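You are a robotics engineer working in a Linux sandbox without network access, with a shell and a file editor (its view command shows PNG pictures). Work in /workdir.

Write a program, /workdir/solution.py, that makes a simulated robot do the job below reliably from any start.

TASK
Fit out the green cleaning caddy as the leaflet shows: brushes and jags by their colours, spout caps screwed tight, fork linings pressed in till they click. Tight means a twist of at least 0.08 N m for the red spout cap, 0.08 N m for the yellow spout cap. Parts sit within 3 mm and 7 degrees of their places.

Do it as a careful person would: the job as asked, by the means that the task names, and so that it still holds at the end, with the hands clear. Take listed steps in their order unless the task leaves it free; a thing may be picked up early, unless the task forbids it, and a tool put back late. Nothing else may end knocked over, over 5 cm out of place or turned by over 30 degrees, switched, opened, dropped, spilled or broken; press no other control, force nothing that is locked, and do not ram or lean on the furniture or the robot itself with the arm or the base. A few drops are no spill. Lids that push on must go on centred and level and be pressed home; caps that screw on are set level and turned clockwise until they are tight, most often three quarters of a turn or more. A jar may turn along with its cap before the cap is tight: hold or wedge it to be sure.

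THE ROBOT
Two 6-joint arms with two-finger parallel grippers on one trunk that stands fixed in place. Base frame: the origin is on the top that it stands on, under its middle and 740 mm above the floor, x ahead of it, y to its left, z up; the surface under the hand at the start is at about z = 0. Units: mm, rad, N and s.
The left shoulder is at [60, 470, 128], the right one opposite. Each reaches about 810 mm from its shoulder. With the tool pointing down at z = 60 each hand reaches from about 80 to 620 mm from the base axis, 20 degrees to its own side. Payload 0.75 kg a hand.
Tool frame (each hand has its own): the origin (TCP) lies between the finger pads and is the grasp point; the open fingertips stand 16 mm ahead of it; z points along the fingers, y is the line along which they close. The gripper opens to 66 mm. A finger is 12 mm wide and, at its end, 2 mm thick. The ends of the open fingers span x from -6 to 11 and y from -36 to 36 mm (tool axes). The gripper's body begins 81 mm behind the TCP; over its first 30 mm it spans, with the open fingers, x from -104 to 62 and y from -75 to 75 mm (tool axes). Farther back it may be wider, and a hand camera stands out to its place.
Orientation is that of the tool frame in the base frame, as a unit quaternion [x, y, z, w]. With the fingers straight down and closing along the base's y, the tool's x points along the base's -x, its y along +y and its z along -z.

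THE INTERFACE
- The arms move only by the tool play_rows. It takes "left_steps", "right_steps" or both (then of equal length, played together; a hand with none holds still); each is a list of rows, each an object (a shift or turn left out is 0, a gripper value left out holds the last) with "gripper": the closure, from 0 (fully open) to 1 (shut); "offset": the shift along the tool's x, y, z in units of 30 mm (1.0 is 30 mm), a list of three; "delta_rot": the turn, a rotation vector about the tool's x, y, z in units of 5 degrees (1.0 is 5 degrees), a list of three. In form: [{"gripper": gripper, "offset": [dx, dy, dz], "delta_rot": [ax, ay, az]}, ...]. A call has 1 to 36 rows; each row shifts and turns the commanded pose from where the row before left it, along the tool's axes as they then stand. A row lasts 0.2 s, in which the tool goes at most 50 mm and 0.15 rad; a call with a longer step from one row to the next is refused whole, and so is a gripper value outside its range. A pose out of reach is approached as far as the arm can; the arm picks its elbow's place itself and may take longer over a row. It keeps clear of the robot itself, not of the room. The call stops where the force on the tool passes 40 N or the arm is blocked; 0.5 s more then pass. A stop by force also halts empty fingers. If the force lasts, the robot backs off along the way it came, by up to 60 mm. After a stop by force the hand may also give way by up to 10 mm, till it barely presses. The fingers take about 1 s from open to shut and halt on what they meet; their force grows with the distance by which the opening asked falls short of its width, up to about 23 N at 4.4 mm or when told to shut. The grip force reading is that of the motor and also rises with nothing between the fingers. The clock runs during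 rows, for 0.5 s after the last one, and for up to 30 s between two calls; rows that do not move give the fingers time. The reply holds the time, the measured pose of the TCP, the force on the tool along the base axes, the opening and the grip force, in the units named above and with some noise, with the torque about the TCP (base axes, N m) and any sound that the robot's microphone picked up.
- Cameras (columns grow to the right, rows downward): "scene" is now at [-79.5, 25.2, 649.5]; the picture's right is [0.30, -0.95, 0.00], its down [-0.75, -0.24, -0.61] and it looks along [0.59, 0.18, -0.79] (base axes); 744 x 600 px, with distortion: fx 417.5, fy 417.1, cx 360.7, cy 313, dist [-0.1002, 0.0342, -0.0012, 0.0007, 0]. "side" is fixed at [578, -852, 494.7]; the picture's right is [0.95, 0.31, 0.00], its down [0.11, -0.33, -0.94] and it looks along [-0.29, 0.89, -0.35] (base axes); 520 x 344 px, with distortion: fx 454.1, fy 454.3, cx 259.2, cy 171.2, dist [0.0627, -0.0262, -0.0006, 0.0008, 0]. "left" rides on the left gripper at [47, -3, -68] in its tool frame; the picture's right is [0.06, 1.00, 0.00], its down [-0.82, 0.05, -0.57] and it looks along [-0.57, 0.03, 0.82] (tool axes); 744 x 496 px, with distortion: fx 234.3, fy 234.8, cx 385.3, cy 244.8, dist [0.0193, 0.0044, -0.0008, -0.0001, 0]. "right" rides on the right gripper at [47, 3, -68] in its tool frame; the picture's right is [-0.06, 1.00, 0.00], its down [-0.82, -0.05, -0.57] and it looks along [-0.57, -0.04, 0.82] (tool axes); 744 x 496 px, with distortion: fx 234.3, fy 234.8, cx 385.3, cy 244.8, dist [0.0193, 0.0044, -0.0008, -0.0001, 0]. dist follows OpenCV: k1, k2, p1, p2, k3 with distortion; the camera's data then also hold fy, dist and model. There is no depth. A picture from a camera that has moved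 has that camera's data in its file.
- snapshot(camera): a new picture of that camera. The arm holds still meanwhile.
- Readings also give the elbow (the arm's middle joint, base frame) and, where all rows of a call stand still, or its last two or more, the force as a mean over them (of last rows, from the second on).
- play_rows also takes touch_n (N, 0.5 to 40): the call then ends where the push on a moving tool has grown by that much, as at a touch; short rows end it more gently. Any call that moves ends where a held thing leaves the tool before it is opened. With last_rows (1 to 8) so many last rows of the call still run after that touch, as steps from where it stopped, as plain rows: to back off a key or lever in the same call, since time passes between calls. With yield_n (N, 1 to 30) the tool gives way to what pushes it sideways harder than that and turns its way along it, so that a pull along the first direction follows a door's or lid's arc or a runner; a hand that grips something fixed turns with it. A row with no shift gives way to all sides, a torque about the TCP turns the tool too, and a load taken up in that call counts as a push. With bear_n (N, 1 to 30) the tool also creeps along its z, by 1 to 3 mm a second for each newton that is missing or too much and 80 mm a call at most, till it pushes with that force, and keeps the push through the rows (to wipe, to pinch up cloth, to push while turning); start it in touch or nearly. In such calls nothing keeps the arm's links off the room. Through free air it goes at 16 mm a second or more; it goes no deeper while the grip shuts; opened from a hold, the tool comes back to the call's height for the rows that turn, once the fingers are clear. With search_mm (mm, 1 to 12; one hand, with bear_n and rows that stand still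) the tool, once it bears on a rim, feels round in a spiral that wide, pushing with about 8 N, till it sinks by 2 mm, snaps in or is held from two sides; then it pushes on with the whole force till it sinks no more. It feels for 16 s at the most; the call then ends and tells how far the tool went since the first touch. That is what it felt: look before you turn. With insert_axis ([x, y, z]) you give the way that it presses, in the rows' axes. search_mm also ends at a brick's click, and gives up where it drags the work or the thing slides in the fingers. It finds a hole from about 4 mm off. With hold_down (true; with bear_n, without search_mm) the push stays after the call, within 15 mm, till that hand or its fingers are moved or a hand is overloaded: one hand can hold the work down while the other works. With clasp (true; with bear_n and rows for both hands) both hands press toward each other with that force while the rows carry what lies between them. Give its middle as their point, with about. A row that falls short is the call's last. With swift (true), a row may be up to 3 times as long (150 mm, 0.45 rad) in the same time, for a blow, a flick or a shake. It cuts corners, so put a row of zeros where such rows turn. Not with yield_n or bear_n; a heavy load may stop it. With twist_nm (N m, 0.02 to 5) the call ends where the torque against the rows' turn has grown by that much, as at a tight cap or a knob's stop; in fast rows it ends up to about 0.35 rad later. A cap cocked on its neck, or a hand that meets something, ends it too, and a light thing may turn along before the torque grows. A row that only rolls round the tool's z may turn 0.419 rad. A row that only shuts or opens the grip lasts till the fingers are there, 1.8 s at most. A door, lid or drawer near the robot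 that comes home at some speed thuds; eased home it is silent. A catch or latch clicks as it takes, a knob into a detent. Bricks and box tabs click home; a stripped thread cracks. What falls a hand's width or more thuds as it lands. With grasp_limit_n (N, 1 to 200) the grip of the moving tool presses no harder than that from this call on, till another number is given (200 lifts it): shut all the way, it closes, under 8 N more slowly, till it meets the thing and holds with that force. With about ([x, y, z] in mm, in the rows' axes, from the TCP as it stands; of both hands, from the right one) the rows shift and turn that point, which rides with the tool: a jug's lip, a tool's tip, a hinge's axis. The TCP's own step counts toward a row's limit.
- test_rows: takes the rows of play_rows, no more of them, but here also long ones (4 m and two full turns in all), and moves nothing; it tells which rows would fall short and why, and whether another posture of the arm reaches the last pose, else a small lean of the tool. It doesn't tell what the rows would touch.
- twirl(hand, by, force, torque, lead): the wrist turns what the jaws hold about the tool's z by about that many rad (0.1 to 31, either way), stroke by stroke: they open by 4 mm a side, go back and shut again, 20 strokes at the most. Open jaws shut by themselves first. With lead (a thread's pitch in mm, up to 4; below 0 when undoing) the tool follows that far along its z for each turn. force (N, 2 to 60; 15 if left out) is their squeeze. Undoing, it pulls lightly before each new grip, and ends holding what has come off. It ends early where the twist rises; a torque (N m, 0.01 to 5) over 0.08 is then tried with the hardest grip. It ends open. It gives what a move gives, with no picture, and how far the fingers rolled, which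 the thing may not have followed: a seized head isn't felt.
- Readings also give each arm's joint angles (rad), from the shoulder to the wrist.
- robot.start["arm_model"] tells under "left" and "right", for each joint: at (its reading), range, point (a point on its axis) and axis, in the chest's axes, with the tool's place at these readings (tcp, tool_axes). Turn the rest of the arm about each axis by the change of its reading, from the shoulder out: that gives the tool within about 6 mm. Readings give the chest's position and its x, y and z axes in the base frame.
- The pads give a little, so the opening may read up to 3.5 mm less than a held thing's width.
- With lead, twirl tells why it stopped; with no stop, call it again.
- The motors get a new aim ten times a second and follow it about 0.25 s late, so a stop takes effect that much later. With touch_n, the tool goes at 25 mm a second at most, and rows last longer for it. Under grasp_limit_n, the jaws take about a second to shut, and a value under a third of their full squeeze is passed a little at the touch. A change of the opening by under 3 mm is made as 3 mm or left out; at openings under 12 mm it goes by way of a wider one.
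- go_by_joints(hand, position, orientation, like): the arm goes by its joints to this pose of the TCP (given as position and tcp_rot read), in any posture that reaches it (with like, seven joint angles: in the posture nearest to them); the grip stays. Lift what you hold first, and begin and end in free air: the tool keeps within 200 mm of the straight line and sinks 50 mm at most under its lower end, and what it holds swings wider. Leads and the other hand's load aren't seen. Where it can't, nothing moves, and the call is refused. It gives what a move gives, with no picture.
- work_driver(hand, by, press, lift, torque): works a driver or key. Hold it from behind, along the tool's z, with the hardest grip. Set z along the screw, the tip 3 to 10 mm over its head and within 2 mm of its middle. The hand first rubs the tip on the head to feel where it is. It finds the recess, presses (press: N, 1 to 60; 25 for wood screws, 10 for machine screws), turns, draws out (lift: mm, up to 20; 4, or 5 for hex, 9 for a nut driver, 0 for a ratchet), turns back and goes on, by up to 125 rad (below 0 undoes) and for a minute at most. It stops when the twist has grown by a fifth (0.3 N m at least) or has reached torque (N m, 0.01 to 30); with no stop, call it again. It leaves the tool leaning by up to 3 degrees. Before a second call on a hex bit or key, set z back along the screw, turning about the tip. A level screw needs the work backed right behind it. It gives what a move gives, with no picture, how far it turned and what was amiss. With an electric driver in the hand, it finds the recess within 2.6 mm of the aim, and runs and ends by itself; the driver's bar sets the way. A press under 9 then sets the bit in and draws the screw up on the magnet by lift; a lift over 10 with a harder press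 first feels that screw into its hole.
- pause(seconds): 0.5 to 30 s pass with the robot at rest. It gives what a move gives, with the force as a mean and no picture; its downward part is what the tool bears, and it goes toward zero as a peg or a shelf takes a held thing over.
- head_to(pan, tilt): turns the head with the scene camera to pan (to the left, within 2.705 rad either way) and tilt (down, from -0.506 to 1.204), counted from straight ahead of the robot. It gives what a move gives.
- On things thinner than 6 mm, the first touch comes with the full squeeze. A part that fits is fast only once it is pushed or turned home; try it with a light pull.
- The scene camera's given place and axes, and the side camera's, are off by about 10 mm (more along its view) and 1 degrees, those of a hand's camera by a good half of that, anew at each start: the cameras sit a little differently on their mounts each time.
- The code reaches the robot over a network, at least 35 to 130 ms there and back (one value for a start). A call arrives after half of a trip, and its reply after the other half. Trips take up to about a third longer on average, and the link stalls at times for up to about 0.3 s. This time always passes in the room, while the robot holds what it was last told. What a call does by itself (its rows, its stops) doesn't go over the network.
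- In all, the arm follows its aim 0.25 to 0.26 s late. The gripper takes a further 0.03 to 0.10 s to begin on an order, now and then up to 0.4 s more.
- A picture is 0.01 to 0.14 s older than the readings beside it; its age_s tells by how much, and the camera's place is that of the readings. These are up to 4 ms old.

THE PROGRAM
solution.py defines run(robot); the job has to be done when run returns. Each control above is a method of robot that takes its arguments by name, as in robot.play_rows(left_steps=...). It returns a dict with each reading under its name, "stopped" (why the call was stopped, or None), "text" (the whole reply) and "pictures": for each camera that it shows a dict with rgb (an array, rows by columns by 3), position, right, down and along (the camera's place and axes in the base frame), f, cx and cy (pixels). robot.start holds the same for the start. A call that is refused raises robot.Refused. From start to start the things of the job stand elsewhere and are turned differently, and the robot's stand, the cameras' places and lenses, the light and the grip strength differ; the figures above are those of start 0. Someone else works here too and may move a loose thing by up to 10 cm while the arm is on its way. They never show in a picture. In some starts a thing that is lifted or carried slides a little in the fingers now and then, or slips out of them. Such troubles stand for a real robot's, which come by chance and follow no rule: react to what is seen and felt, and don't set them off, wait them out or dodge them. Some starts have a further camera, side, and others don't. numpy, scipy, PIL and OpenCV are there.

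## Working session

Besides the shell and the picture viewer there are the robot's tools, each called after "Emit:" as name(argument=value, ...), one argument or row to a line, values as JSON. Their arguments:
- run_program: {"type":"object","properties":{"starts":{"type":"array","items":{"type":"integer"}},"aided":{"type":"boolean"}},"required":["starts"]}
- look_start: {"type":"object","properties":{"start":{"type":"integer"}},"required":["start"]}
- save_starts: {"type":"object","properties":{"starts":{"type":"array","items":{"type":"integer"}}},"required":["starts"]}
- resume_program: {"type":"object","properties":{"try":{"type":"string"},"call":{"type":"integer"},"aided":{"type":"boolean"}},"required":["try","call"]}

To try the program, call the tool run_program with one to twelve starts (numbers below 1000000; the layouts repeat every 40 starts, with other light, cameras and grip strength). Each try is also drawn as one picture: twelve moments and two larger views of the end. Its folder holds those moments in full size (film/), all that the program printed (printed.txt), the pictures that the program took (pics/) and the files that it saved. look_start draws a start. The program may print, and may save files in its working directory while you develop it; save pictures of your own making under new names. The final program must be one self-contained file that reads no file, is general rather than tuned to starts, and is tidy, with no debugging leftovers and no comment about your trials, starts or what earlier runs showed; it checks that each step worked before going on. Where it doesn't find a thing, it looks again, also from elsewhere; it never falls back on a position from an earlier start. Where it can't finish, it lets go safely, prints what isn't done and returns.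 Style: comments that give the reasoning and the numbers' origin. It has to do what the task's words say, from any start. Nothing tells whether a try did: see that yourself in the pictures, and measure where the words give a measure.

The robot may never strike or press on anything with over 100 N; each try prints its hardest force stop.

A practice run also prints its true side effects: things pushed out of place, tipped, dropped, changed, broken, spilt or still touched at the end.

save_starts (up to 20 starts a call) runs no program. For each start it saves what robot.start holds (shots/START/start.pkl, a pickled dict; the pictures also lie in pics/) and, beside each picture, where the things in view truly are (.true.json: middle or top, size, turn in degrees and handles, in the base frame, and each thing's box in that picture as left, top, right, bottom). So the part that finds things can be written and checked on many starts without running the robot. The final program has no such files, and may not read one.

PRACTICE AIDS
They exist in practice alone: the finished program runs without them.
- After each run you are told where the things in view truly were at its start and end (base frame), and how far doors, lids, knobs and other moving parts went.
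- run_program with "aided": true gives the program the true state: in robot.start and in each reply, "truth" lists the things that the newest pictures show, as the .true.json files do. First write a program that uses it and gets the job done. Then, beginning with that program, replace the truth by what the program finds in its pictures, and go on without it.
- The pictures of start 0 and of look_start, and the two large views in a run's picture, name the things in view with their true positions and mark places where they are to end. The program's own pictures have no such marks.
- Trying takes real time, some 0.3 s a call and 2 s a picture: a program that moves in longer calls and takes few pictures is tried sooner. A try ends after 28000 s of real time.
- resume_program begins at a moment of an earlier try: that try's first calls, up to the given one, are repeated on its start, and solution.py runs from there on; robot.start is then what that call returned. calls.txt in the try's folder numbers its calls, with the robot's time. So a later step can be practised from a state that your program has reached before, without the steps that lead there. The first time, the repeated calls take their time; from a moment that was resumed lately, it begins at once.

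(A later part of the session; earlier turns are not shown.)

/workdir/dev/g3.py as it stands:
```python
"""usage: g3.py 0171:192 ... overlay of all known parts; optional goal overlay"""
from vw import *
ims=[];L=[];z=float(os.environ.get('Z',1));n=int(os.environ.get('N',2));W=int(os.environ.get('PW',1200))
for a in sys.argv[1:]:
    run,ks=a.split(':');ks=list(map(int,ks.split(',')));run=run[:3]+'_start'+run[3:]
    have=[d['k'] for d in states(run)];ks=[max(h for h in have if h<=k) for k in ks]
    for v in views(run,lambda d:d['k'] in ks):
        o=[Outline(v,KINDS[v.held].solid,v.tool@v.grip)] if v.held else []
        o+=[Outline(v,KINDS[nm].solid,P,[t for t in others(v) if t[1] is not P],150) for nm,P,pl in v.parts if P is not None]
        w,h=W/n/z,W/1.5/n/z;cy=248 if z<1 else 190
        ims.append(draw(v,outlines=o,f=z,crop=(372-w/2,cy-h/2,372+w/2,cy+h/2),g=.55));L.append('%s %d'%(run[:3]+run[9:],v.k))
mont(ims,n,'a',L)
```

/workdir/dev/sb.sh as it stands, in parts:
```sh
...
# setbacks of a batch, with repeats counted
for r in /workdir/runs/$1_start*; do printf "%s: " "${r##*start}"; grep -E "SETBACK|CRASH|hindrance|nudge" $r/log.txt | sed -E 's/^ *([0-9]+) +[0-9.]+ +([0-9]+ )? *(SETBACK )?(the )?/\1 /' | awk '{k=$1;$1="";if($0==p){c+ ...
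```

```bash
cd /workdir/dev; f(){ awk -v a=$2 -v b=$3 '$1>=a && $1<=b' ../runs/021_start$1/log.txt | grep -v "trim\|    try" | sed -E 's/^ *([0-9]+) +[0-9.]+ +([0-9]+ )? */\1 /' | cut -c1-150; }; echo 52; f 52 325 400; echo 68; f 68 74 200
```

```text
52
325 feel r0.0 level 8.5 [0.43 0.29 8.85] [-0.1 -0.3  0.9]
326 feel r0.0 level 5.7 [0.64 0.05 6.32] [0.1 0.  1.4]
327 feel r0.0 level 3.3 [0.67 0.14 3.65] [1.  0.8 0.8]
327 down True [0.7 0.1 3.6 | -0.1 -0.2 -0.0] [1.  0.8 0.8]
329 released [0.3 -0.6 -0.1 | 0.1 0.2 0.1]
332 inspect 0.81 [0.5 -1.1 2.9 | 0.7 0.7 7.5] (294.1,312.8,88.0 t1.1 a-49 y127.4) err 1.1,-2.2,2.0 t0
332 ===== blue brush
332 pick blue brush left 4.2 (458.4,150.1,49.2 t15.6 a70 y-107.0) (0, 0, 20) 23.0 skew0
336 confirm blue brush 0.85 (454.7,156.7,56.0 t0.5 a-128 y1.6) err -0.3,0.7,0.0 t0
336 together 3 0.81 (454.8,156.7,56.0 t0.7 a-134 y24.2) err -0.2,0.7,-0.0 t0
336 pick blue brush left 3.2 (459.6,150.1,49.3 t15.6 a82 y-95.9) (0, 0, 20) 23.0 skew0
341 at part [0.1 -0.1 0.2 | 0.0 0.1 -0.0]
342 confirm blue brush 0.44 (453.8,157.0,56.0 t0.8 a74 y39.7) err -1.2,1.0,0.0 t0
344 SETBACK the fingers did not get round the blue brush
348 detect blue brush 0.67 (452.6,157.3,56.0 t0.4 a-110 y-0.2) err -2.4,1.3,0.0 t0
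348 pick blue brush left 4.3 (460.9,161.9,49.4 t14.6 a-120 y59.8) (0, 0, 20) 23.0 skew0
352 confirm blue brush 0.69 (455.5,155.9,56.0 t0.1 a148 y-4.5) err 0.5,-0.1,0.0 t0
352 together 2 0.61 (455.5,155.8,56.0 t0.3 a114 y-6.8) err 0.5,-0.2,0.0 t0
352 pick blue brush left 3.3 (464.5,159.9,49.3 t15.2 a-125 y53.2) (0, 0, 20) 23.0 skew0
357 at part [-0.5 -0.4 -0.2 | 0.0 -0.0 0.2]
358 confirm blue brush 0.47 (453.1,155.8,56.0 t0.2 a-93 y-23.5) err -1.9,-0.2,0.0 t0
360 SETBACK the fingers did not get round the blue brush
364 detect blue brush 0.84 (455.0,155.9,56.0 t1.0 a-172 y1.0) err -0.0,-0.1,0.0 t0
364 pick blue brush left 4.4 (454.6,153.6,49.2 t16.0 a15 y-164.0) (0, 0, 20) 23.0 skew0
368 confirm blue brush 0.70 (453.4,155.7,56.0 t1.8 a-179 y-2.1) err -1.6,-0.3,0.0 t0
368 together 2 0.79 (453.5,155.8,56.0 t2.1 a-176 y-9.8) err -1.5,-0.2,0.0 t0
368 pick blue brush left 3.4 (453.1,154.6,49.1 t17.1 a4 y-174.8) (0, 0, 20) 23.0 skew0
373 at part [0.8 0.1 -0.1 | -0.1 0.0 -0.0]
374 confirm blue brush 0.39 (454.7,155.7,56.0 t2.1 a-173 y-27.1) err -0.3,-0.3,-0.0 t0
376 SETBACK the fingers did not get round the blue brush
380 detect blue brush 0.53 (455.0,156.1,56.0 t0.1 a-133 y1.6) err 0.0,0.1,0.0 t0
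380 detect blue brush 0.53 (455.0,156.1,56.0 t0.1 a-133 y1.6) err 0.0,0.1,0.0 t0
383 detect blue brush 0.80 (455.0,155.9,56.0 t0.6 a71 y-4.2) err -0.0,-0.1,0.0 t0
383 pick blue brush left 4.2 (456.9,150.2,49.4 t14.5 a55 y-124.2) (0, 0, 20) 23.0 skew0
387 confirm blue brush 0.83 (455.4,156.4,56.0 t0.4 a2 y-0.6) err 0.4,0.4,0.0 t0
387 together 3 0.79 (455.7,156.5,56.0 t0.4 a-149 y4.3) err 0.7,0.5,0.0 t0
387 pick blue brush left 3.3 (457.2,151.3,49.3 t15.4 a48 y-130.7) (0, 0, 20) 23.0 skew0
392 at part [-0.6 -0.1 -0.1 | -0.3 -0.1 0.0]
393 confirm blue brush 0.49 (456.4,157.1,56.0 t0.9 a50 y12.0) err 1.4,1.1,0.0 t0
395 SETBACK the fingers did not get round the blue brush
399 detect blue brush 0.65 (452.6,156.6,56.0 t0.4 a159 y0.3) err -2.4,0.6,0.0 t0
399 pick blue brush left 4.3 (457.9,161.9,49.3 t15.2 a-88 y90.3) (0, 0, 20) 23.0 skew0
68
74 survey 18 (2.4,-0.1,0.0 t0.0 a0 y-0.3)
74 detect fork 0.83 (445.4,594.4,85.0 t0.2 a122 y-0.5) err 0.4,-0.6,0.0 t0
74 detect fork 0.82 (445.9,525.1,85.0 t0.0 a-160 y0.1) err 0.9,0.1,-0.0 t0
74 detect rod handle 0.89 (409.1,-105.2,71.0 t0.0 a50 y5.7) err -0.9,-0.2,0.0 t0
74 detect red brush 0.78 (455.1,261.7,56.0 t0.4 a-24 y7.9) err 0.1,-0.3,0.0 t0
74 detect blue brush 0.79 (455.0,205.8,56.0 t0.1 a-168 y2.9) err 0.0,-0.2,0.0 t0
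74 detect yellow brush 0.79 (455.1,429.5,56.0 t0.3 a167 y-6.0) err 0.1,-0.5,0.0 t0
74 detect yellow jag 0.82 (454.8,317.1,47.0 t0.3 a77 y-6.1) err -0.2,-0.9,0.0 t0
74 detect blue jag 0.84 (455.0,373.6,47.0 t0.3 a-136 y-14.7) err -0.0,-0.4,0.0 t0
74 detect red jag 0.78 (453.9,149.7,47.0 t0.3 a9 y2.1) err -1.1,-0.3,0.0 t0
74 detect solvent bottle 0.84 (530.4,-100.0,42.2 t0.5 a4 y4.8) err -0.6,0.0,-0.8 t0
74 detect fork lining 0.88 (330.1,688.4,23.5 t89.9 a42 y29.3) err 1.1,0.4,-1.5 t90
74 detect fork lining 0.94 (474.9,686.6,21.4 t89.4 a86 y30.3) err -0.1,-0.4,-3.6 t90
74 detect tip block 0.88 (170.6,597.0,26.6 t9.0 a-176 y-146.7) err 0.6,-0.0,-1.4 t10
74 detect red cap 0.92 (410.7,57.5,25.4 t89.0 a154 y154.7)
74 detect yellow cap 0.88 (365.6,7.4,24.9 t89.4 a-13 y-13.4)
74 detect patch tin 0.91 (225.4,-38.0,24.7 t1.5 a-87 y2.8) lean err -0.6,0.0,-2.3 t0
74 detect brass guide 0.70 (321.8,-19.6,28.7 t1.1 a30 y9.9) err -1.2,-0.6,1.7 t0
74 detect oil bottle 0.85 (477.8,66.2,52.9 t0.2 a-137 y-7.4) err -0.2,0.2,0.9 t0
74 ===== tip block
74 pick tip block left 16.5 (164.4,596.3,48.6 t5.0 a-81 y-56.5) (0, 0, 32) 66.0 skew10
77 confirm tip block 0.97 (171.8,596.7,27.0 t9.8 a-178 y-146.8) err 1.8,-0.3,-1.0 t10
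77 together 3 0.95 (171.8,596.7,27.1 t9.8 a-177 y-146.7) err 1.8,-0.3,-0.9 t10
77 pick tip block left 15.2 (165.3,596.1,49.1 t5.3 a-73 y-56.5) (0, 0, 32) 66.0 skew10
81 SHORT left hand would fall short: row 3 (row 3: the arm would meet the robot's body; short by 3.0 mm and 0.0 rad; no clear posture reaches the last
84 SETBACK the arm can't go that way
84 pick tip block left 16.1 (162.0,601.1,48.6 t5.3 a-73 y123.5) (0, 0, 32) 66.0 skew10
87 confirm tip block 0.99 (170.4,596.9,27.4 t10.0 a179 y-146.7) err 0.4,-0.1,-0.6 t10
87 together 3 0.94 (170.4,596.9,27.3 t9.6 a-179 y-146.9) err 0.4,-0.1,-0.7 t10
87 pick tip block left 15.7 (160.7,601.4,48.9 t5.5 a-76 y123.2) (0, 0, 32) 66.0 skew10
92 at part [0.5 0.7 -2.6 | -0.1 -0.0 0.3]
93 confirm tip block 0.95 (170.7,597.2,27.7 t9.8 a179 y-146.7) err 0.7,0.2,-0.3 t10
93 together 3 0.93 (170.7,597.2,27.7 t10.1 a179 y-146.8) err 0.7,0.2,-0.3 t10
93 shifted [-0.2 -0.3 -0.3 | 0.3 0.5 -0.1]
96 shut 57.6 of 56.0 [6.0 -0.9 1.5 | -0.6 -10.4 -0.2]
98 carry False (275.0,45.0,12.0 t0.0 a0 y45.0) (277.5,42.5,55.0 t0.6 a-45 y-45.0)
101 grip 0.85 0.94 [-0.0 0.2 0.6 | 7.7 -0.3 -0.2] [0.1 0.2 0.5 | 9.8 -0.1 -0.1]
107 released [-1.2 -0.8 1.6 | 0.1 -0.5 -0.1]
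110 confirm tip block 0.97 (277.6,40.7,32.7 t1.1 a60 y44.9) err -0.4,-0.3,0.7 t0
110 pick tip block left 1.5 (277.2,40.6,54.8 t1.1 a-119 y-44.7) (0, 0, 32) 66.0 skew0
112 confirm tip block 0.97 (278.0,41.2,32.0 t0.5 a74 y44.9) err -0.0,0.2,0.0 t0
112 together 2 0.97 (278.0,41.2,32.0 t0.4 a102 y45.0) err 0.0,0.2,-0.0 t0
112 pick tip block left 0.5 (277.5,41.0,54.0 t0.4 a-77 y-44.7) (0, 0, 32) 66.0 skew0
117 at part [-0.3 -0.3 -0.1 | 0.1 -0.1 0.0]
118 confirm tip block 0.96 (278.1,40.8,31.3 t0.1 a-118 y44.9) err 0.1,-0.2,-0.7 t0
118 together 3 0.94 (278.2,40.7,30.9 t0.4 a175 y44.9) err 0.2,-0.3,-1.1 t0
118 shifted [-0.5 -0.5 1.1 | -0.5 0.1 0.0]
121 shut 55.9 of 56.0 [0.7 0.6 0.3 | 0.1 0.3 0.1]
123 carry True (273.5,366.7,22.0 t0.0 a0 y0.3) (273.5,364.3,64.3 t0.1 a90 y-89.7)
126 grip 0.89 0.90 [0.6 0.0 -0.9 | -0.3 0.3 0.0] [0.7 0.0 -1.1 | -0.4 0.4 0.0]
129 feel r0.0 level 20.3 [-0.39  0.37 20.32] [-0.1 -0.7 -0.8]
130 feel r0.0 level 16.8 [-0.01  0.68 17.2 ] [ 0.7 -0.6 -0.5]
131 feel r0.0 level 13.3 [ 0.02 -0.17 14.27] [ 0.6 -0.9  0.3]
132 feel r0.0 level 9.9 [ 0.72  0.34 10.13] [-0.6  0.   0. ]
133 feel r0.0 level 6.4 [ 0.21 -0.42  7.59] [ 0.2 -0.4  0.1]
134 feel r0.0 level 2.9 [ 0.36 -0.56  3.36] [-0.2 -0.2 -0.6]
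135 feel r0.0 level -0.6 [ 0.19  0.02 -0.07] [-0.1 -0.3 -0.3]
136 feel r0.0 level -4.1 [ 0.71 -0.3  -1.12] [-3.5  2.6 16.5]
137 feel r1.0 level -2.1 [ 0.6  -0.13 -0.99] [ 3.3 -1.   0.8]
137 down True [0.6 -0.1 -1.0 | -0.1 -0.1 0.1] [ 3.3 -1.   0.8]
139 released [-0.2 -0.7 -0.2 | 0.2 -0.0 -0.3]
142 inspect 0.96 [0.0 0.1 0.1 | 0.5 0.2 0.2] (278.1,364.9,42.1 t0.5 a-68 y0.2) err 0.1,-0.1,0.1 t0
142 ===== brass guide
142 pick brass guide left 1.4 (321.9,-15.6,34.6 t1.1 a-148 y40.2) (0, 0, 11) 41.6 skew0
146 confirm brass guide 0.75 (327.4,-14.8,12.8 t1.0 a-107 y-3.7) lean err 4.4,4.2,-14.2 t0
146 SETBACK the brass guide can't be gripped where it lies
151 detect brass guide 0.73 (323.1,-19.8,26.0 t0.9 a84 y-3.2) err 0.1,-0.8,-1.0 t0
151 pick brass guide left 1.8 (320.6,-20.8,32.1 t0.9 a-94 y-92.9) (0, 0, 11) 41.6 skew0
156 confirm brass guide 0.00 none
156 SETBACK the brass guide is no longer where it was
160 detect brass guide 0.76 (290.3,70.4,22.2 t2.7 a-157 y0.5) lean err -0.7,-1.6,-4.8 t0
160 pick brass guide left 3.3 (287.6,74.9,35.3 t2.7 a22 y75.7) (0, 0, 14) 41.6 skew0
164 confirm brass guide 0.69 (291.1,70.4,26.4 t4.1 a66 y-1.6) lean err 0.1,-1.6,-0.6 t0
164 together 2 0.70 (291.1,70.4,26.8 t3.7 a70 y12.0) lean err 0.1,-1.6,-0.2 t0
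164 pick brass guide left 0.7 (289.2,75.4,32.6 t3.7 a-108 y72.3) (0, 0, 11) 41.6 skew0
169 at part [-1.0 1.5 1.9 | -0.4 -0.2 0.2]
170 confirm brass guide 0.76 (290.1,68.9,29.4 t1.6 a30 y1.7) lean err -0.9,-3.1,2.4 t0
170 together 3 0.63 (290.2,68.9,29.2 t1.6 a39 y34.8) lean err -0.8,-3.1,2.2 t0
170 shifted [2.1 0.3 -2.6 | -1.0 -2.5 -0.0]
173 shut 17.6 of 19.6 [-1.6 -1.1 1.5 | -1.2 2.8 0.0]
175 carry True (347.6,337.1,42.0 t0.0 a0 y-164.7) (345.3,336.5,64.3 t2.8 a15 y-164.7)
177 STOP play_rows stopped in row 13 (left hand): the held thing left the tool; the commanded pose is now the measured one
177 SETBACK the brass guide slipped out of the fingers
182 detect brass guide 0.90 (286.3,56.6,20.9 t78.0 a57 y57.3) err 0.3,-0.4,0.9 t102
182 pick brass guide left 14.8 (284.2,59.3,30.9 t12.0 a-122 y57.6) (0, 0, 11) 41.6 skew0
186 confirm brass guide 0.83 (285.8,56.0,21.3 t77.0 a58 y58.3) err -0.2,-1.0,1.3 t102
186 together 2 0.84 (285.8,56.0,21.2 t76.7 a58 y58.3) err -0.2,-1.0,1.2 t102
186 pick brass guide left 13.7 (283.7,58.9,31.2 t13.3 a-121 y58.7) (0, 0, 11) 41.6 skew0
191 at part [0.1 -1.6 -0.4 | 0.3 0.3 -0.1]
192 confirm brass guide 0.84 (285.9,56.2,21.6 t76.7 a58 y58.3) err -0.1,-0.8,1.6 t102
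192 together 3 0.85 (285.9,56.2,21.8 t76.7 a58 y58.5) err -0.1,-0.8,1.8 t102
192 shifted [-0.1 0.0 -0.6 | 0.0 0.0 -0.0]
195 shut 17.8 of 19.6 [0.2 -0.4 0.3 | 0.2 -0.0 -0.1]
197 carry False (320.0,-89.7,24.2 t78.0 a90 y90.0) (320.0,-73.7,30.8 t12.0 a-89 y90.0)
200 grip 0.85 0.86 [-0.3 -0.0 0.1 | 0.0 -0.3 0.0] [-0.4 -0.0 0.2 | 0.1 -0.4 -0.1]
```

```bash
cd /workdir/dev; Z=1.3 N=3 python3 g3.py 02152:342,358,374 02168:146,164,170; f(){ awk -v a=$2 -v b=$3 '$1>=a && $1<=b' ../runs/021_start$1/log.txt | grep -v "trim\|    try" | sed -E 's/^ *([0-9]+) +[0-9.]+ +([0-9]+ )? */\1 /' | cut -c1-150; };  f 50 795 835;  f 52 400 430
```

```text
795 feel r0.0 level -1.5 [-0.9  -0.66  0.34] [ 2.9 -5.3  0.1]
796 feel r1.0 level -3.3 [-0.35 -0.82  0.42] [-2.5  3.5 -0.4]
796 down True [-0.3 -0.8 0.4 | -0.4 -0.2 -0.0] [-2.5  3.5 -0.4]
798 released [-0.3 -0.0 0.1 | 0.0 -0.0 -0.0]
801 inspect 0.92 [0.5 0.3 -0.7 | 0.1 -0.2 -0.3] (310.2,28.1,89.4 t0.2 a-149 y-0.3) err -0.8,0.1,-0.6 t0
801 ===== left lining
801 pick fork lining left 14.3 (341.4,588.9,31.7 t29.8 a120 y-59.7) (0, 0, 21) 66.0 skew0
805 confirm fork lining 0.99 (330.1,601.0,20.0 t90.0 a120 y-48.1) err -0.9,0.0,-5.0 t90
805 together 3 0.91 (330.1,601.1,21.0 t89.9 a120 y8.1) err -0.9,0.1,-4.0 t90
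805 pick fork lining left 14.4 (341.2,589.2,28.1 t29.9 a120 y-60.0) (0, 0, 21) 66.0 skew0
810 at part [-0.9 -0.4 0.9 | 0.1 0.2 0.0]
811 confirm fork lining 0.98 (330.1,600.7,21.3 t89.8 a120 y-40.1) err -0.9,-0.3,-3.7 t90
811 together 3 0.96 (330.1,600.7,21.3 t89.7 a120 y-43.5) err -0.9,-0.3,-3.7 t90
811 shifted [-0.1 -0.1 -0.5 | 0.7 -0.2 0.5]
814 shut 46.9 of 50.2 [2.2 -0.5 -0.0 | 0.1 0.1 -1.0]
816 carry False (311.0,474.4,24.5 t90.0 a165 y11.6) (298.1,477.8,32.1 t30.1 a165 y-15.0)
818 STOP play_rows stopped in row 12 (left hand): the held thing left the tool; the commanded pose is now the measured one
818 SETBACK the fork lining slipped out of the fingers
823 detect fork lining 0.92 (318.5,522.1,22.8 t89.6 a143 y-75.4) err -1.5,0.1,-2.2 t90
823 pick fork lining left 10.1 (327.6,515.4,32.8 t0.7 a-166 y-36.8) (0, 0, 21) 66.0 skew0
826 confirm fork lining 0.95 (319.6,521.3,22.0 t89.7 a144 y58.3) err -0.4,-0.7,-3.0 t90
826 together 2 0.94 (319.6,521.3,22.1 t89.6 a144 y48.1) err -0.4,-0.7,-2.9 t90
826 pick fork lining left 9.2 (328.5,514.6,32.1 t0.4 a-42 y-36.3) (0, 0, 21) 66.0 skew0
831 at part [-0.1 0.4 -0.1 | -0.1 -0.2 -0.2]
832 confirm fork lining 0.93 (319.7,521.3,22.6 t89.4 a144 y85.9) err -0.3,-0.7,-2.4 t90
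832 together 3 0.92 (319.5,521.4,23.0 t89.2 a144 y69.9) err -0.5,-0.6,-2.0 t90
832 shifted [0.2 -0.0 -1.0 | -0.3 -0.4 -0.1]
834 shut 46.7 of 50.2 [1.4 -0.6 0.3 | 0.5 0.1 -0.0]
403 confirm blue brush 0.69 (453.9,154.8,56.0 t0.1 a92 y0.0) err -1.1,-1.2,0.0 t0
403 together 2 0.60 (454.0,154.6,56.0 t0.5 a100 y2.5) err -1.0,-1.4,0.0 t0
403 pick blue brush left 3.3 (459.1,159.9,49.3 t15.5 a-87 y92.5) (0, 0, 20) 23.0 skew0
408 at part [0.3 0.8 -0.2 | -0.2 -0.1 -0.1]
409 confirm blue brush 0.48 (455.1,153.7,56.0 t0.1 a114 y-1.3) err 0.1,-2.3,0.0 t0
411 SETBACK the fingers did not get round the blue brush
415 detect blue brush 0.50 (453.6,155.9,56.0 t1.4 a-98 y-2.0) err -1.4,-0.1,0.0 t0
415 detect blue brush 0.50 (453.6,155.9,56.0 t1.4 a-98 y-2.0) err -1.4,-0.1,0.0 t0
418 detect blue brush 0.86 (453.5,155.5,56.0 t0.3 a-89 y-4.8) err -1.5,-0.5,0.0 t0
418 pick blue brush left 4.4 (454.9,159.4,49.3 t14.8 a-49 y130.2) (0, 0, 20) 23.0 skew0
422 confirm blue brush 0.64 (453.6,156.8,56.0 t1.1 a169 y-6.7) err -1.4,0.8,0.0 t0
422 together 3 0.81 (453.5,156.9,56.0 t0.9 a177 y-11.8) err -1.5,0.9,0.0 t0
422 pick blue brush left 3.3 (455.6,161.2,49.3 t15.6 a-54 y123.1) (0, 0, 20) 23.0 skew0
427 at part [0.2 0.1 0.4 | 0.0 -0.2 -0.0]
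428 confirm blue brush 0.45 (454.6,156.8,56.0 t2.0 a-71 y-17.8) err -0.4,0.8,-0.0 t0
430 SETBACK the fingers did not get round the blue brush
```

View /workdir/pics/a.png

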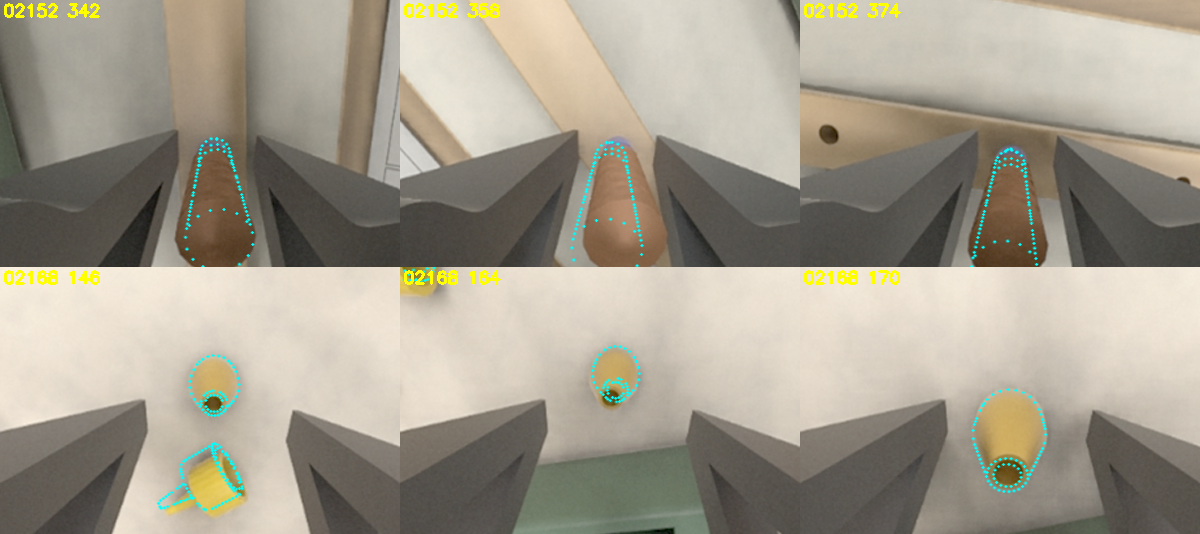

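```bash
cd /workdir/dev; grep -n "MAT_SHAPE" ../src/*.py | cut -c1-170; cat ../src/55_survey.py; grep -h -A6 "===== brass guide" ../runs/02*_start*/log.txt ../runs/019*/log.txt >/dev/null; grep -h "shut .* of 19.6" ../runs/021_start*/log.txt ../runs/019*/log.txt | awk '{printf "%s ",$5}'
```

```text
../src/45_models.py:94:MAT_SHAPE = Solid([box((-113.4, 194), (-429, 428), (0, MAT))])
../src/60_world.py:48:        return [(solid, self.caddy) for solid in (TABLE, MAT_SHAPE)]
../src/60_world.py:81:        on_mat = MAT_SHAPE.distance(np.c_[grid, np.full(len(grid), MAT)]) < 0.1
# ======================================================================================
# The arms' zero errors and the caddy's place, from the hand cameras' views of the caddy
# ======================================================================================

def locate_roughly(view, solid, pose, span, pitch, blur):
    """The pose near the given one, as if the camera were turned by up to span, that best fits."""
    outline = Outline(view, solid, pose, limit=150)
    if len(outline.uv) < 30:
        return pose
    points = apply(inv(view.camera) @ pose, outline.points).astype(np.float32)
    grid = np.array(list(itertools.product(np.arange(-span, span + 1e-6, pitch), repeat=3)))
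    turned = points @ Rotation.from_rotvec(grid).as_matrix().astype(np.float32).transpose(0, 2, 1)
    best = grid[view.on_edges(view.pixels(turned), outline.across, blur).mean(1).argmax()]
    return view.camera @ turn(best) @ inv(view.camera) @ pose


def find_caddy(picture):
    """The caddy's pose from the head's camera, to a centimetre or two; None if it doesn't show."""
    view = View(picture)
    pixels = view.rgb[::4, ::4].reshape(-1, 3).astype(float)
    view.balance(np.median(pixels[pixels.sum(1) > np.median(pixels.sum(1))], axis=0))  # walls and mat are pale
    green = cv2.morphologyEx(view.mask("green"), cv2.MORPH_OPEN, np.ones((5, 5), np.uint8))
    _, labels, stats, _ = cv2.connectedComponentsWithStats(green)
    if len(stats) < 2:
        return None
    rows, columns = np.nonzero(labels == 1 + stats[1:, cv2.CC_STAT_AREA].argmax())
    centre, size, angle = cv2.minAreaRect(view.on_level(np.c_[columns, rows], DECK)[:, :2].astype(np.float32))
    yaw = angle * DEG + (size[0] > size[1]) * np.pi / 2
    guesses = [shift(*centre) @ rot_z(yaw + half) @ shift(0, along) for half in (0, np.pi) for along in (-25, 0, 25)]
    fits = [fit_freely([view], CADDY, locate_roughly(view, CADDY, guess, 3.6 * DEG, 0.6 * DEG, 2.5), [10] * 3 + [0.02] * 3)
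            for guess in guesses]
    best = max(fits, key=lambda fit: fit.support)
    if best.support < 0.65:
        return None
    return shift(*best.pose[:2, 3]) @ rot_z(np.arctan2(best.pose[1, 0], best.pose[0, 0]))


class Survey:
    """Nearly all of the gap between readings and truth is constant errors in the joints and the arm's foot.

    Every view of the caddy tells where the camera was, relative to the caddy, so a handful of
    views in different postures gives those errors; about 0.8 mm and 0.3 degrees remain.
    """

    ARM_SPREAD = np.r_[np.array([1.2, 0.8, 0.8, 3.5, 2.0, 3.0]) * DEG, 8, 5, 3, 0.3 * DEG, 0.4 * DEG, 0.8, 0.8, 0.8]
    SPREAD = np.r_[ARM_SPREAD, ARM_SPREAD, 15, 15, 2 * DEG]
    REMAINDER = np.array([0.6] * 3 + [0.25 * DEG] * 3)

    def __init__(self, arms, caddy):
        self.arms, self.first_guess, self.caddy, self.sightings = arms, caddy, caddy, []
        self.x = np.zeros(len(self.SPREAD))

    def count(self, arm):
        return sum(seen_by is arm for seen_by, *_ in self.sightings)

    def sight(self, view, others=()):
        """Fits the caddy in a hand camera's view and, if it is seen well, improves the estimate."""
        rough, best = self.count(view.arm) < 2, None
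        axes = np.vstack([np.eye(3), -np.eye(3)])
        for nudge in np.vstack([np.zeros(3), 8 * axes, 22 * axes] if rough else [np.zeros(3), 4 * axes]):
            guess = locate_roughly(view, CADDY, shift(*nudge) @ self.caddy, *((9 * DEG, DEG, 4) if rough else (2 * DEG, 0.4 * DEG, 2)))
            fit = fit_freely([view], CADDY, guess, [8] * 3 + [0.04] * 3, others, reaches=(10, 8, 6, 4, 3) if rough else (6, 4, 3))
            best = fit if best is None or fit.support > best.support else best
            if best.support > 0.75 or best.count < 100:
                break
        if best.support > 0.65 and best.count > 200:
            to_caddy = np.eye(6)  # a turn about the tool moves the caddy's middle as well
            to_caddy[:3, 3:] = np.cross(np.eye(3), best.pose[:3, 3] - view.arm.forward(view.q)[:3, 3]).T
            noise = 4 * best.covariance + to_caddy @ np.diag(self.REMAINDER ** 2) @ to_caddy.T
            self.sightings.append((view.arm, view.q, inv(view.camera) @ best.pose, np.linalg.inv(np.linalg.cholesky(noise))))
            self.solve()
        return best

    def trim(self, view, others):
        """Where enough of the caddy shows, takes out what error is left in this very posture."""
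        arm = view.arm
        fit = fit_freely([view], CADDY, self.caddy, [1.2] * 3 + [0.4 * DEG] * 3, others, apply(inv(self.caddy), arm.tool[:3, 3]),
                         reaches=(7, 5, 4, 3), noise=1.5)
        note("  trim %.2f %d" % (fit.support, fit.count), fit.x[:3], np.degrees(fit.x[3:6]), "%.2f" % fit.x[6])  # DEV
        if fit.support > 0.6 and fit.count > 80:
            arm.trim = inv(arm.tool) @ self.caddy @ inv(fit.pose) @ arm.tool
            view.camera = arm.camera(view.q)

    def adopt(self, x):
        self.caddy = nudged(self.first_guess, np.r_[x[-3:-1], 0, 0, 0, x[-1]])
        for arm, errors in zip(self.arms.values(), x[:-3].reshape(2, -1)):
            arm.set_errors(errors)

    def misfits(self, x):
        self.adopt(x)
        arms, q, seen, weights = zip(*self.sightings)
        cameras = {arm: arm.camera(np.array(q)) for arm in self.arms.values()}
        caddies = np.array([cameras[arm][k] for k, arm in enumerate(arms)]) @ seen
        errors = np.c_[caddies[:, :3, 3] - self.caddy[:3, 3], Rotation.from_matrix(caddies[:, :3, :3] @ self.caddy[:3, :3].T).as_rotvec()]
        return np.einsum("nij,nj->ni", weights, errors).ravel()

    def solve(self):
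        for round_ in range(4):
            misfit = self.misfits(self.x)
            slopes = np.array([(self.misfits(self.x + d) - misfit) / d.sum() for d in np.diag(self.SPREAD * 1e-3)]).T
            # A view that disagrees with the others has locked on to wrong edges and counts less.
            weight = np.repeat(1 / (1 + (round_ > 0) * (misfit.reshape(-1, 6) ** 2).sum(1) / 20), 6)
            self.x = self.x - np.linalg.solve(slopes.T @ (slopes * weight[:, None]) + np.diag(self.SPREAD ** -2.0),
                                              slopes.T @ (weight * misfit) + self.x / self.SPREAD ** 2)
        self.adopt(self.x)
18.9 18.9 17.6 18.7 17.7 17.6 17.8 17.6 18.7 19.0 18.6 19.0 17.9 17.9 17.9 18.3 18.7 17.6 17.7 17.6 18.4 19.0 18.8 17.7 17.7 18.7 18.7 
```

```bash
cd /workdir/dev; f(){ awk -v a=$2 -v b=$3 '$1>=a && $1<=b' ../runs/021_start$1/log.txt | grep -v "trim\|    try" | sed -E 's/^ *([0-9]+) +[0-9.]+ +([0-9]+ )? */\1 /' | cut -c1-150; }; cat st.py; for s in 48 50; do awk '/===== right lining/{f=1} f' ../runs/021_start$s/log.txt | grep "feel\|down\|click\|carry True\|grip \|host" | sed -E 's/^ *([0-9]+) +[0-9.]+ +([0-9]+ )? */\1 /' | cut -c1-120 | tail -42; done
```

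```text
"""insertion attempts per place"""
import sys,os,re,collections
A=collections.defaultdict(list)
for run in sorted(r for r in os.listdir('/workdir/runs') if r[:3] in sys.argv[1:]):
    place=None;n=0;rmax=0
    for line in open(f'/workdir/runs/{run}/log.txt'):
        m=re.search(r'===== (.*)',line)
        if m: place=m.group(1).strip()
        m=re.search(r'feel r([\d.]+)',line)
        if m: rmax=max(rmax,float(m.group(1)))
        if ' down ' in line: A[place].append('%.0f'%rmax if 'True' in line else 'X');rmax=0
for k,v in A.items(): print(k.ljust(15),''.join(v))
813 grip 0.86 0.86 [0.3 0.0 0.9 | -0.4 -0.0 0.1] [0.2 0.1 1.0 | -0.7 -0.0 -0.0]
842 grip 0.92 0.93 [0.6 0.1 -1.6 | 1.1 -1.1 0.2] [0.6 0.0 -1.5 | 1.5 -1.4 0.4]
868 carry True (310.4,76.3,120.1 t0.0 a0 y-0.7) (309.7,76.3,143.7 t15.4 a0 y-0.7)
871 grip 0.81 0.83 [-0.0 0.1 0.8 | -0.2 -0.1 0.3] [-0.2 0.1 1.1 | -0.3 -0.1 0.3]
871 host 0.87 77 [-0.29  0.14 -0.2 ] [ 0.4   0.64 -0.21]
875 feel r0.0 level 40.5 [ 2.53  0.63 38.15] [-2.5  4.4 -1.3]
876 feel r1.0 level 38.1 [ 2.01  2.99 34.23] [ 0.2  0.3 -1.9]
877 feel r0.0 level 34.6 [ 2.29  3.59 32.07] [ 0.9 -4.   0.7]
878 feel r0.0 level 31.7 [ 2.05  4.05 29.07] [ 2.3 -3.7  0.4]
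879 feel r0.0 level 28.4 [ 2.25  3.4  26.67] [ 2.1 -4.4  0.9]
880 feel r0.0 level 25.6 [ 2.25  3.28 25.04] [ 1.1 -2.8  0.7]
881 feel r0.0 level 22.7 [ 2.18  3.56 21.16] [-1.3 -0.3  0.4]
882 feel r0.0 level 19.4 [ 2.07  3.93 16.36] [ 0.7 -1.2  1.4]
883 feel r0.0 level 17.1 [ 2.    3.8  15.75] [-0.8  2.1 -0.1]
884 feel r1.0 level 15.2 [ 3.74  4.52 11.95] [-0.8 -0.6  0.4]
885 feel r0.0 level 12.0 [3.96 4.31 9.06] [ 1.9 -4.5  0.9]
886 feel r0.0 level 9.2 [3.62 4.61 7.48] [ 0.4 -4.1  0.7]
887 feel r0.0 level 6.2 [3.04 3.34 7.06] [-0.7 -1.   5.3]
888 feel r1.0 level 6.8 [2.58 4.34 7.21] [ 0.1 -0.4  1.3]
889 feel r1.7 level 5.6 [3.42 1.79 6.91] [-2.3 -0.5  5.3]
890 feel r2.4 level 6.2 [2.6  4.2  7.27] [-1.5  2.7  2.1]
891 feel r3.1 level 5.3 [3.32 1.98 7.13] [-0.9 -3.1  4.8]
892 feel r3.8 level 5.7 [1.92 5.91 6.85] [-2.3  2.4  3.1]
893 feel r4.5 level 5.3 [3.23 1.55 6.93] [-2.7 -3.2  4.8]
894 feel r5.2 level 5.7 [1.7  6.38 6.98] [-0.2  2.6  2.1]
896 feel r5.8 level 4.8 [2.77 1.78 6.78] [-2.6 -3.6  4.8]
898 feel r6.5 level 5.2 [1.86 6.61 6.8 ] [-1.3  3.8  3.3]
900 feel r7.2 level 4.8 [2.79 1.76 6.64] [-3.6 -1.4  5.5]
902 feel r7.9 level 5.5 [0.86 7.7  6.9 ] [-2.   4.5  2. ]
904 feel r8.6 level 4.6 [ 4.44 -0.5   1.16] [-0.3 -4.6  1.1]
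905 feel r0.0 level 2.0 [4.19 0.18 1.07] [ 1.3 -2.8  1.9]
906 feel r1.0 level 1.1 [ 3.41 -0.17  0.77] [-1.5  2.1  1.3]
906 down True [3.4 -0.2 0.8 | -0.2 0.1 0.0] [-1.5  2.1  1.3]
907 click 18 [-6.4  7.3 16.2] snap
960 grip 0.94 0.94 [-0.5 -0.0 -2.5 | -0.3 -0.2 -0.0] [-0.3 -0.0 -2.8 | -0.4 -0.2 -0.1]
984 carry True (310.2,23.6,120.1 t0.0 a0 y179.3) (308.9,23.6,146.4 t0.7 a0 y179.3)
987 grip 0.82 0.82 [-1.1 0.1 0.2 | 0.3 -0.1 -0.1] [-1.2 0.1 0.4 | 0.3 -0.2 -0.1]
987 host 0.72 42 [ 0.28 -0.11 -0.06] [ 0.06 -0.06 -0.01]
991 feel r0.0 level 31.5 [ 0.74 -0.14 31.64] [ 2.8 -5.7  1.1]
992 feel r0.0 level 28.9 [ 0.63  0.07 29.33] [ 0.7 -2.7  6.2]
993 feel r1.0 level 29.8 [-0.16 -0.39 31.74] [-2.4  4.7 -1.8]
994 feel r1.7 level 27.2 [ 1.05 -0.12 29.35] [ 3.  -6.8  1.9]
995 feel r0.0 level 25.3 [ 1.36 -0.67 29.23] [-0.1  0.6  6.7]
996 feel r1.0 level 26.6 [ 0.66  0.76 29.36] [-0.7  1.  -2.2]
997 feel r1.7 level 23.8 [ 1.63 -0.02 29.42] [ 2.3 -6.4  5.4]
998 feel r2.4 level 24.4 [ 1.12  1.24 29.25] [-2.3  5.1  1.8]
999 feel r3.1 level 23.4 [ 2.05 -1.72 29.29] [ 1.3 -4.1  4.2]
1000 feel r3.8 level 23.5 [ 1.16  1.75 29.08] [-1.7  3.3  3.1]
1001 feel r4.5 level 23.1 [ 2.53 -0.91 29.38] [ 2.2 -6.1  4.8]
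1002 feel r5.2 level 23.5 [ 0.21  2.91 29.28] [-2.2  5.1  2.1]
1004 feel r5.8 level 22.6 [ 3.83 -0.41 29.27] [ 3.  -5.5  4.9]
1006 feel r6.5 level 23.0 [-0.27  2.07 28.99] [-1.8  4.7  3.5]
1008 feel r7.2 level 22.8 [ 4.24 -1.41 29.52] [ 1.2 -4.7  5.6]
1010 feel r7.9 level 23.5 [-0.59  3.15 28.88] [-1.5  4.5  2.1]
1012 feel r8.6 level 22.6 [ 0.94 -4.25 22.68] [ 1.7 -7.2  1.4]
1013 feel r0.0 level 20.3 [-0.35 -4.4  20.96] [0.7 0.2 1.5]
1014 feel r0.0 level 18.1 [-0.41 -4.07 17.27] [-0.8 -1.2  1.9]
1015 feel r0.0 level 16.2 [ 0.36 -5.42 16.37] [-1.8  0.3  0.2]
1016 feel r1.0 level 14.5 [-0.51 -4.41 12.65] [ 0.2 -1.1 -0.9]
1017 feel r0.0 level 11.0 [-0.99 -5.42  8.51] [-2.6  2.9 -1.2]
1018 feel r0.0 level 7.5 [-1.36 -4.86  6.75] [ 0.6 -4.4  0.2]
1019 feel r0.0 level 4.0 [-1.9  -5.06  5.73] [ 0.3 -3.   3.1]
1020 feel r1.0 level 3.6 [-1.89 -5.25  5.84] [ 0.4 -0.6 -0.4]
1021 feel r1.7 level 1.7 [-1.85 -4.67  5.85] [-1.6  2.2  0.7]
1022 feel r2.4 level 0.2 [-2.01 -6.98  5.9 ] [ 2.  -5.2  4.3]
1023 feel r3.1 level 0.3 [-1.93 -3.71  5.79] [-2.1  4.4  4.2]
1024 feel r3.8 level 0.4 [-1.86 -6.87  5.81] [ 1.7 -5.9  4.4]
1025 feel r4.5 level 0.6 [-3.07 -1.58  5.84] [-1.9  4.   3.8]
1026 feel r5.2 level 0.5 [-1.87 -7.37  5.87] [ 1.3 -4.9  5.5]
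1028 feel r5.8 level 1.2 [-2.72 -1.86  5.64] [-1.1  4.7  2.4]
1030 feel r6.5 level 0.4 [-1.93 -7.75  5.73] [ 0.4 -5.8  3.4]
1032 feel r7.2 level 0.2 [-4.88 -1.68  0.17] [-2.   5.2 -0.8]
1033 feel r0.0 level -3.3 [-3.61 -2.53  0.43] [-0.1 -0.6  1.2]
1034 feel r1.0 level -4.6 [-3.44 -2.09 -1.41] [ 1.4 -2.   5.8]
1034 down True [-3.4 -2.1 -1.4 | -0.2 -0.1 0.0] [ 1.4 -2.   5.8]
1035 click 18 [-0.7  0.8 17.3] snap
```

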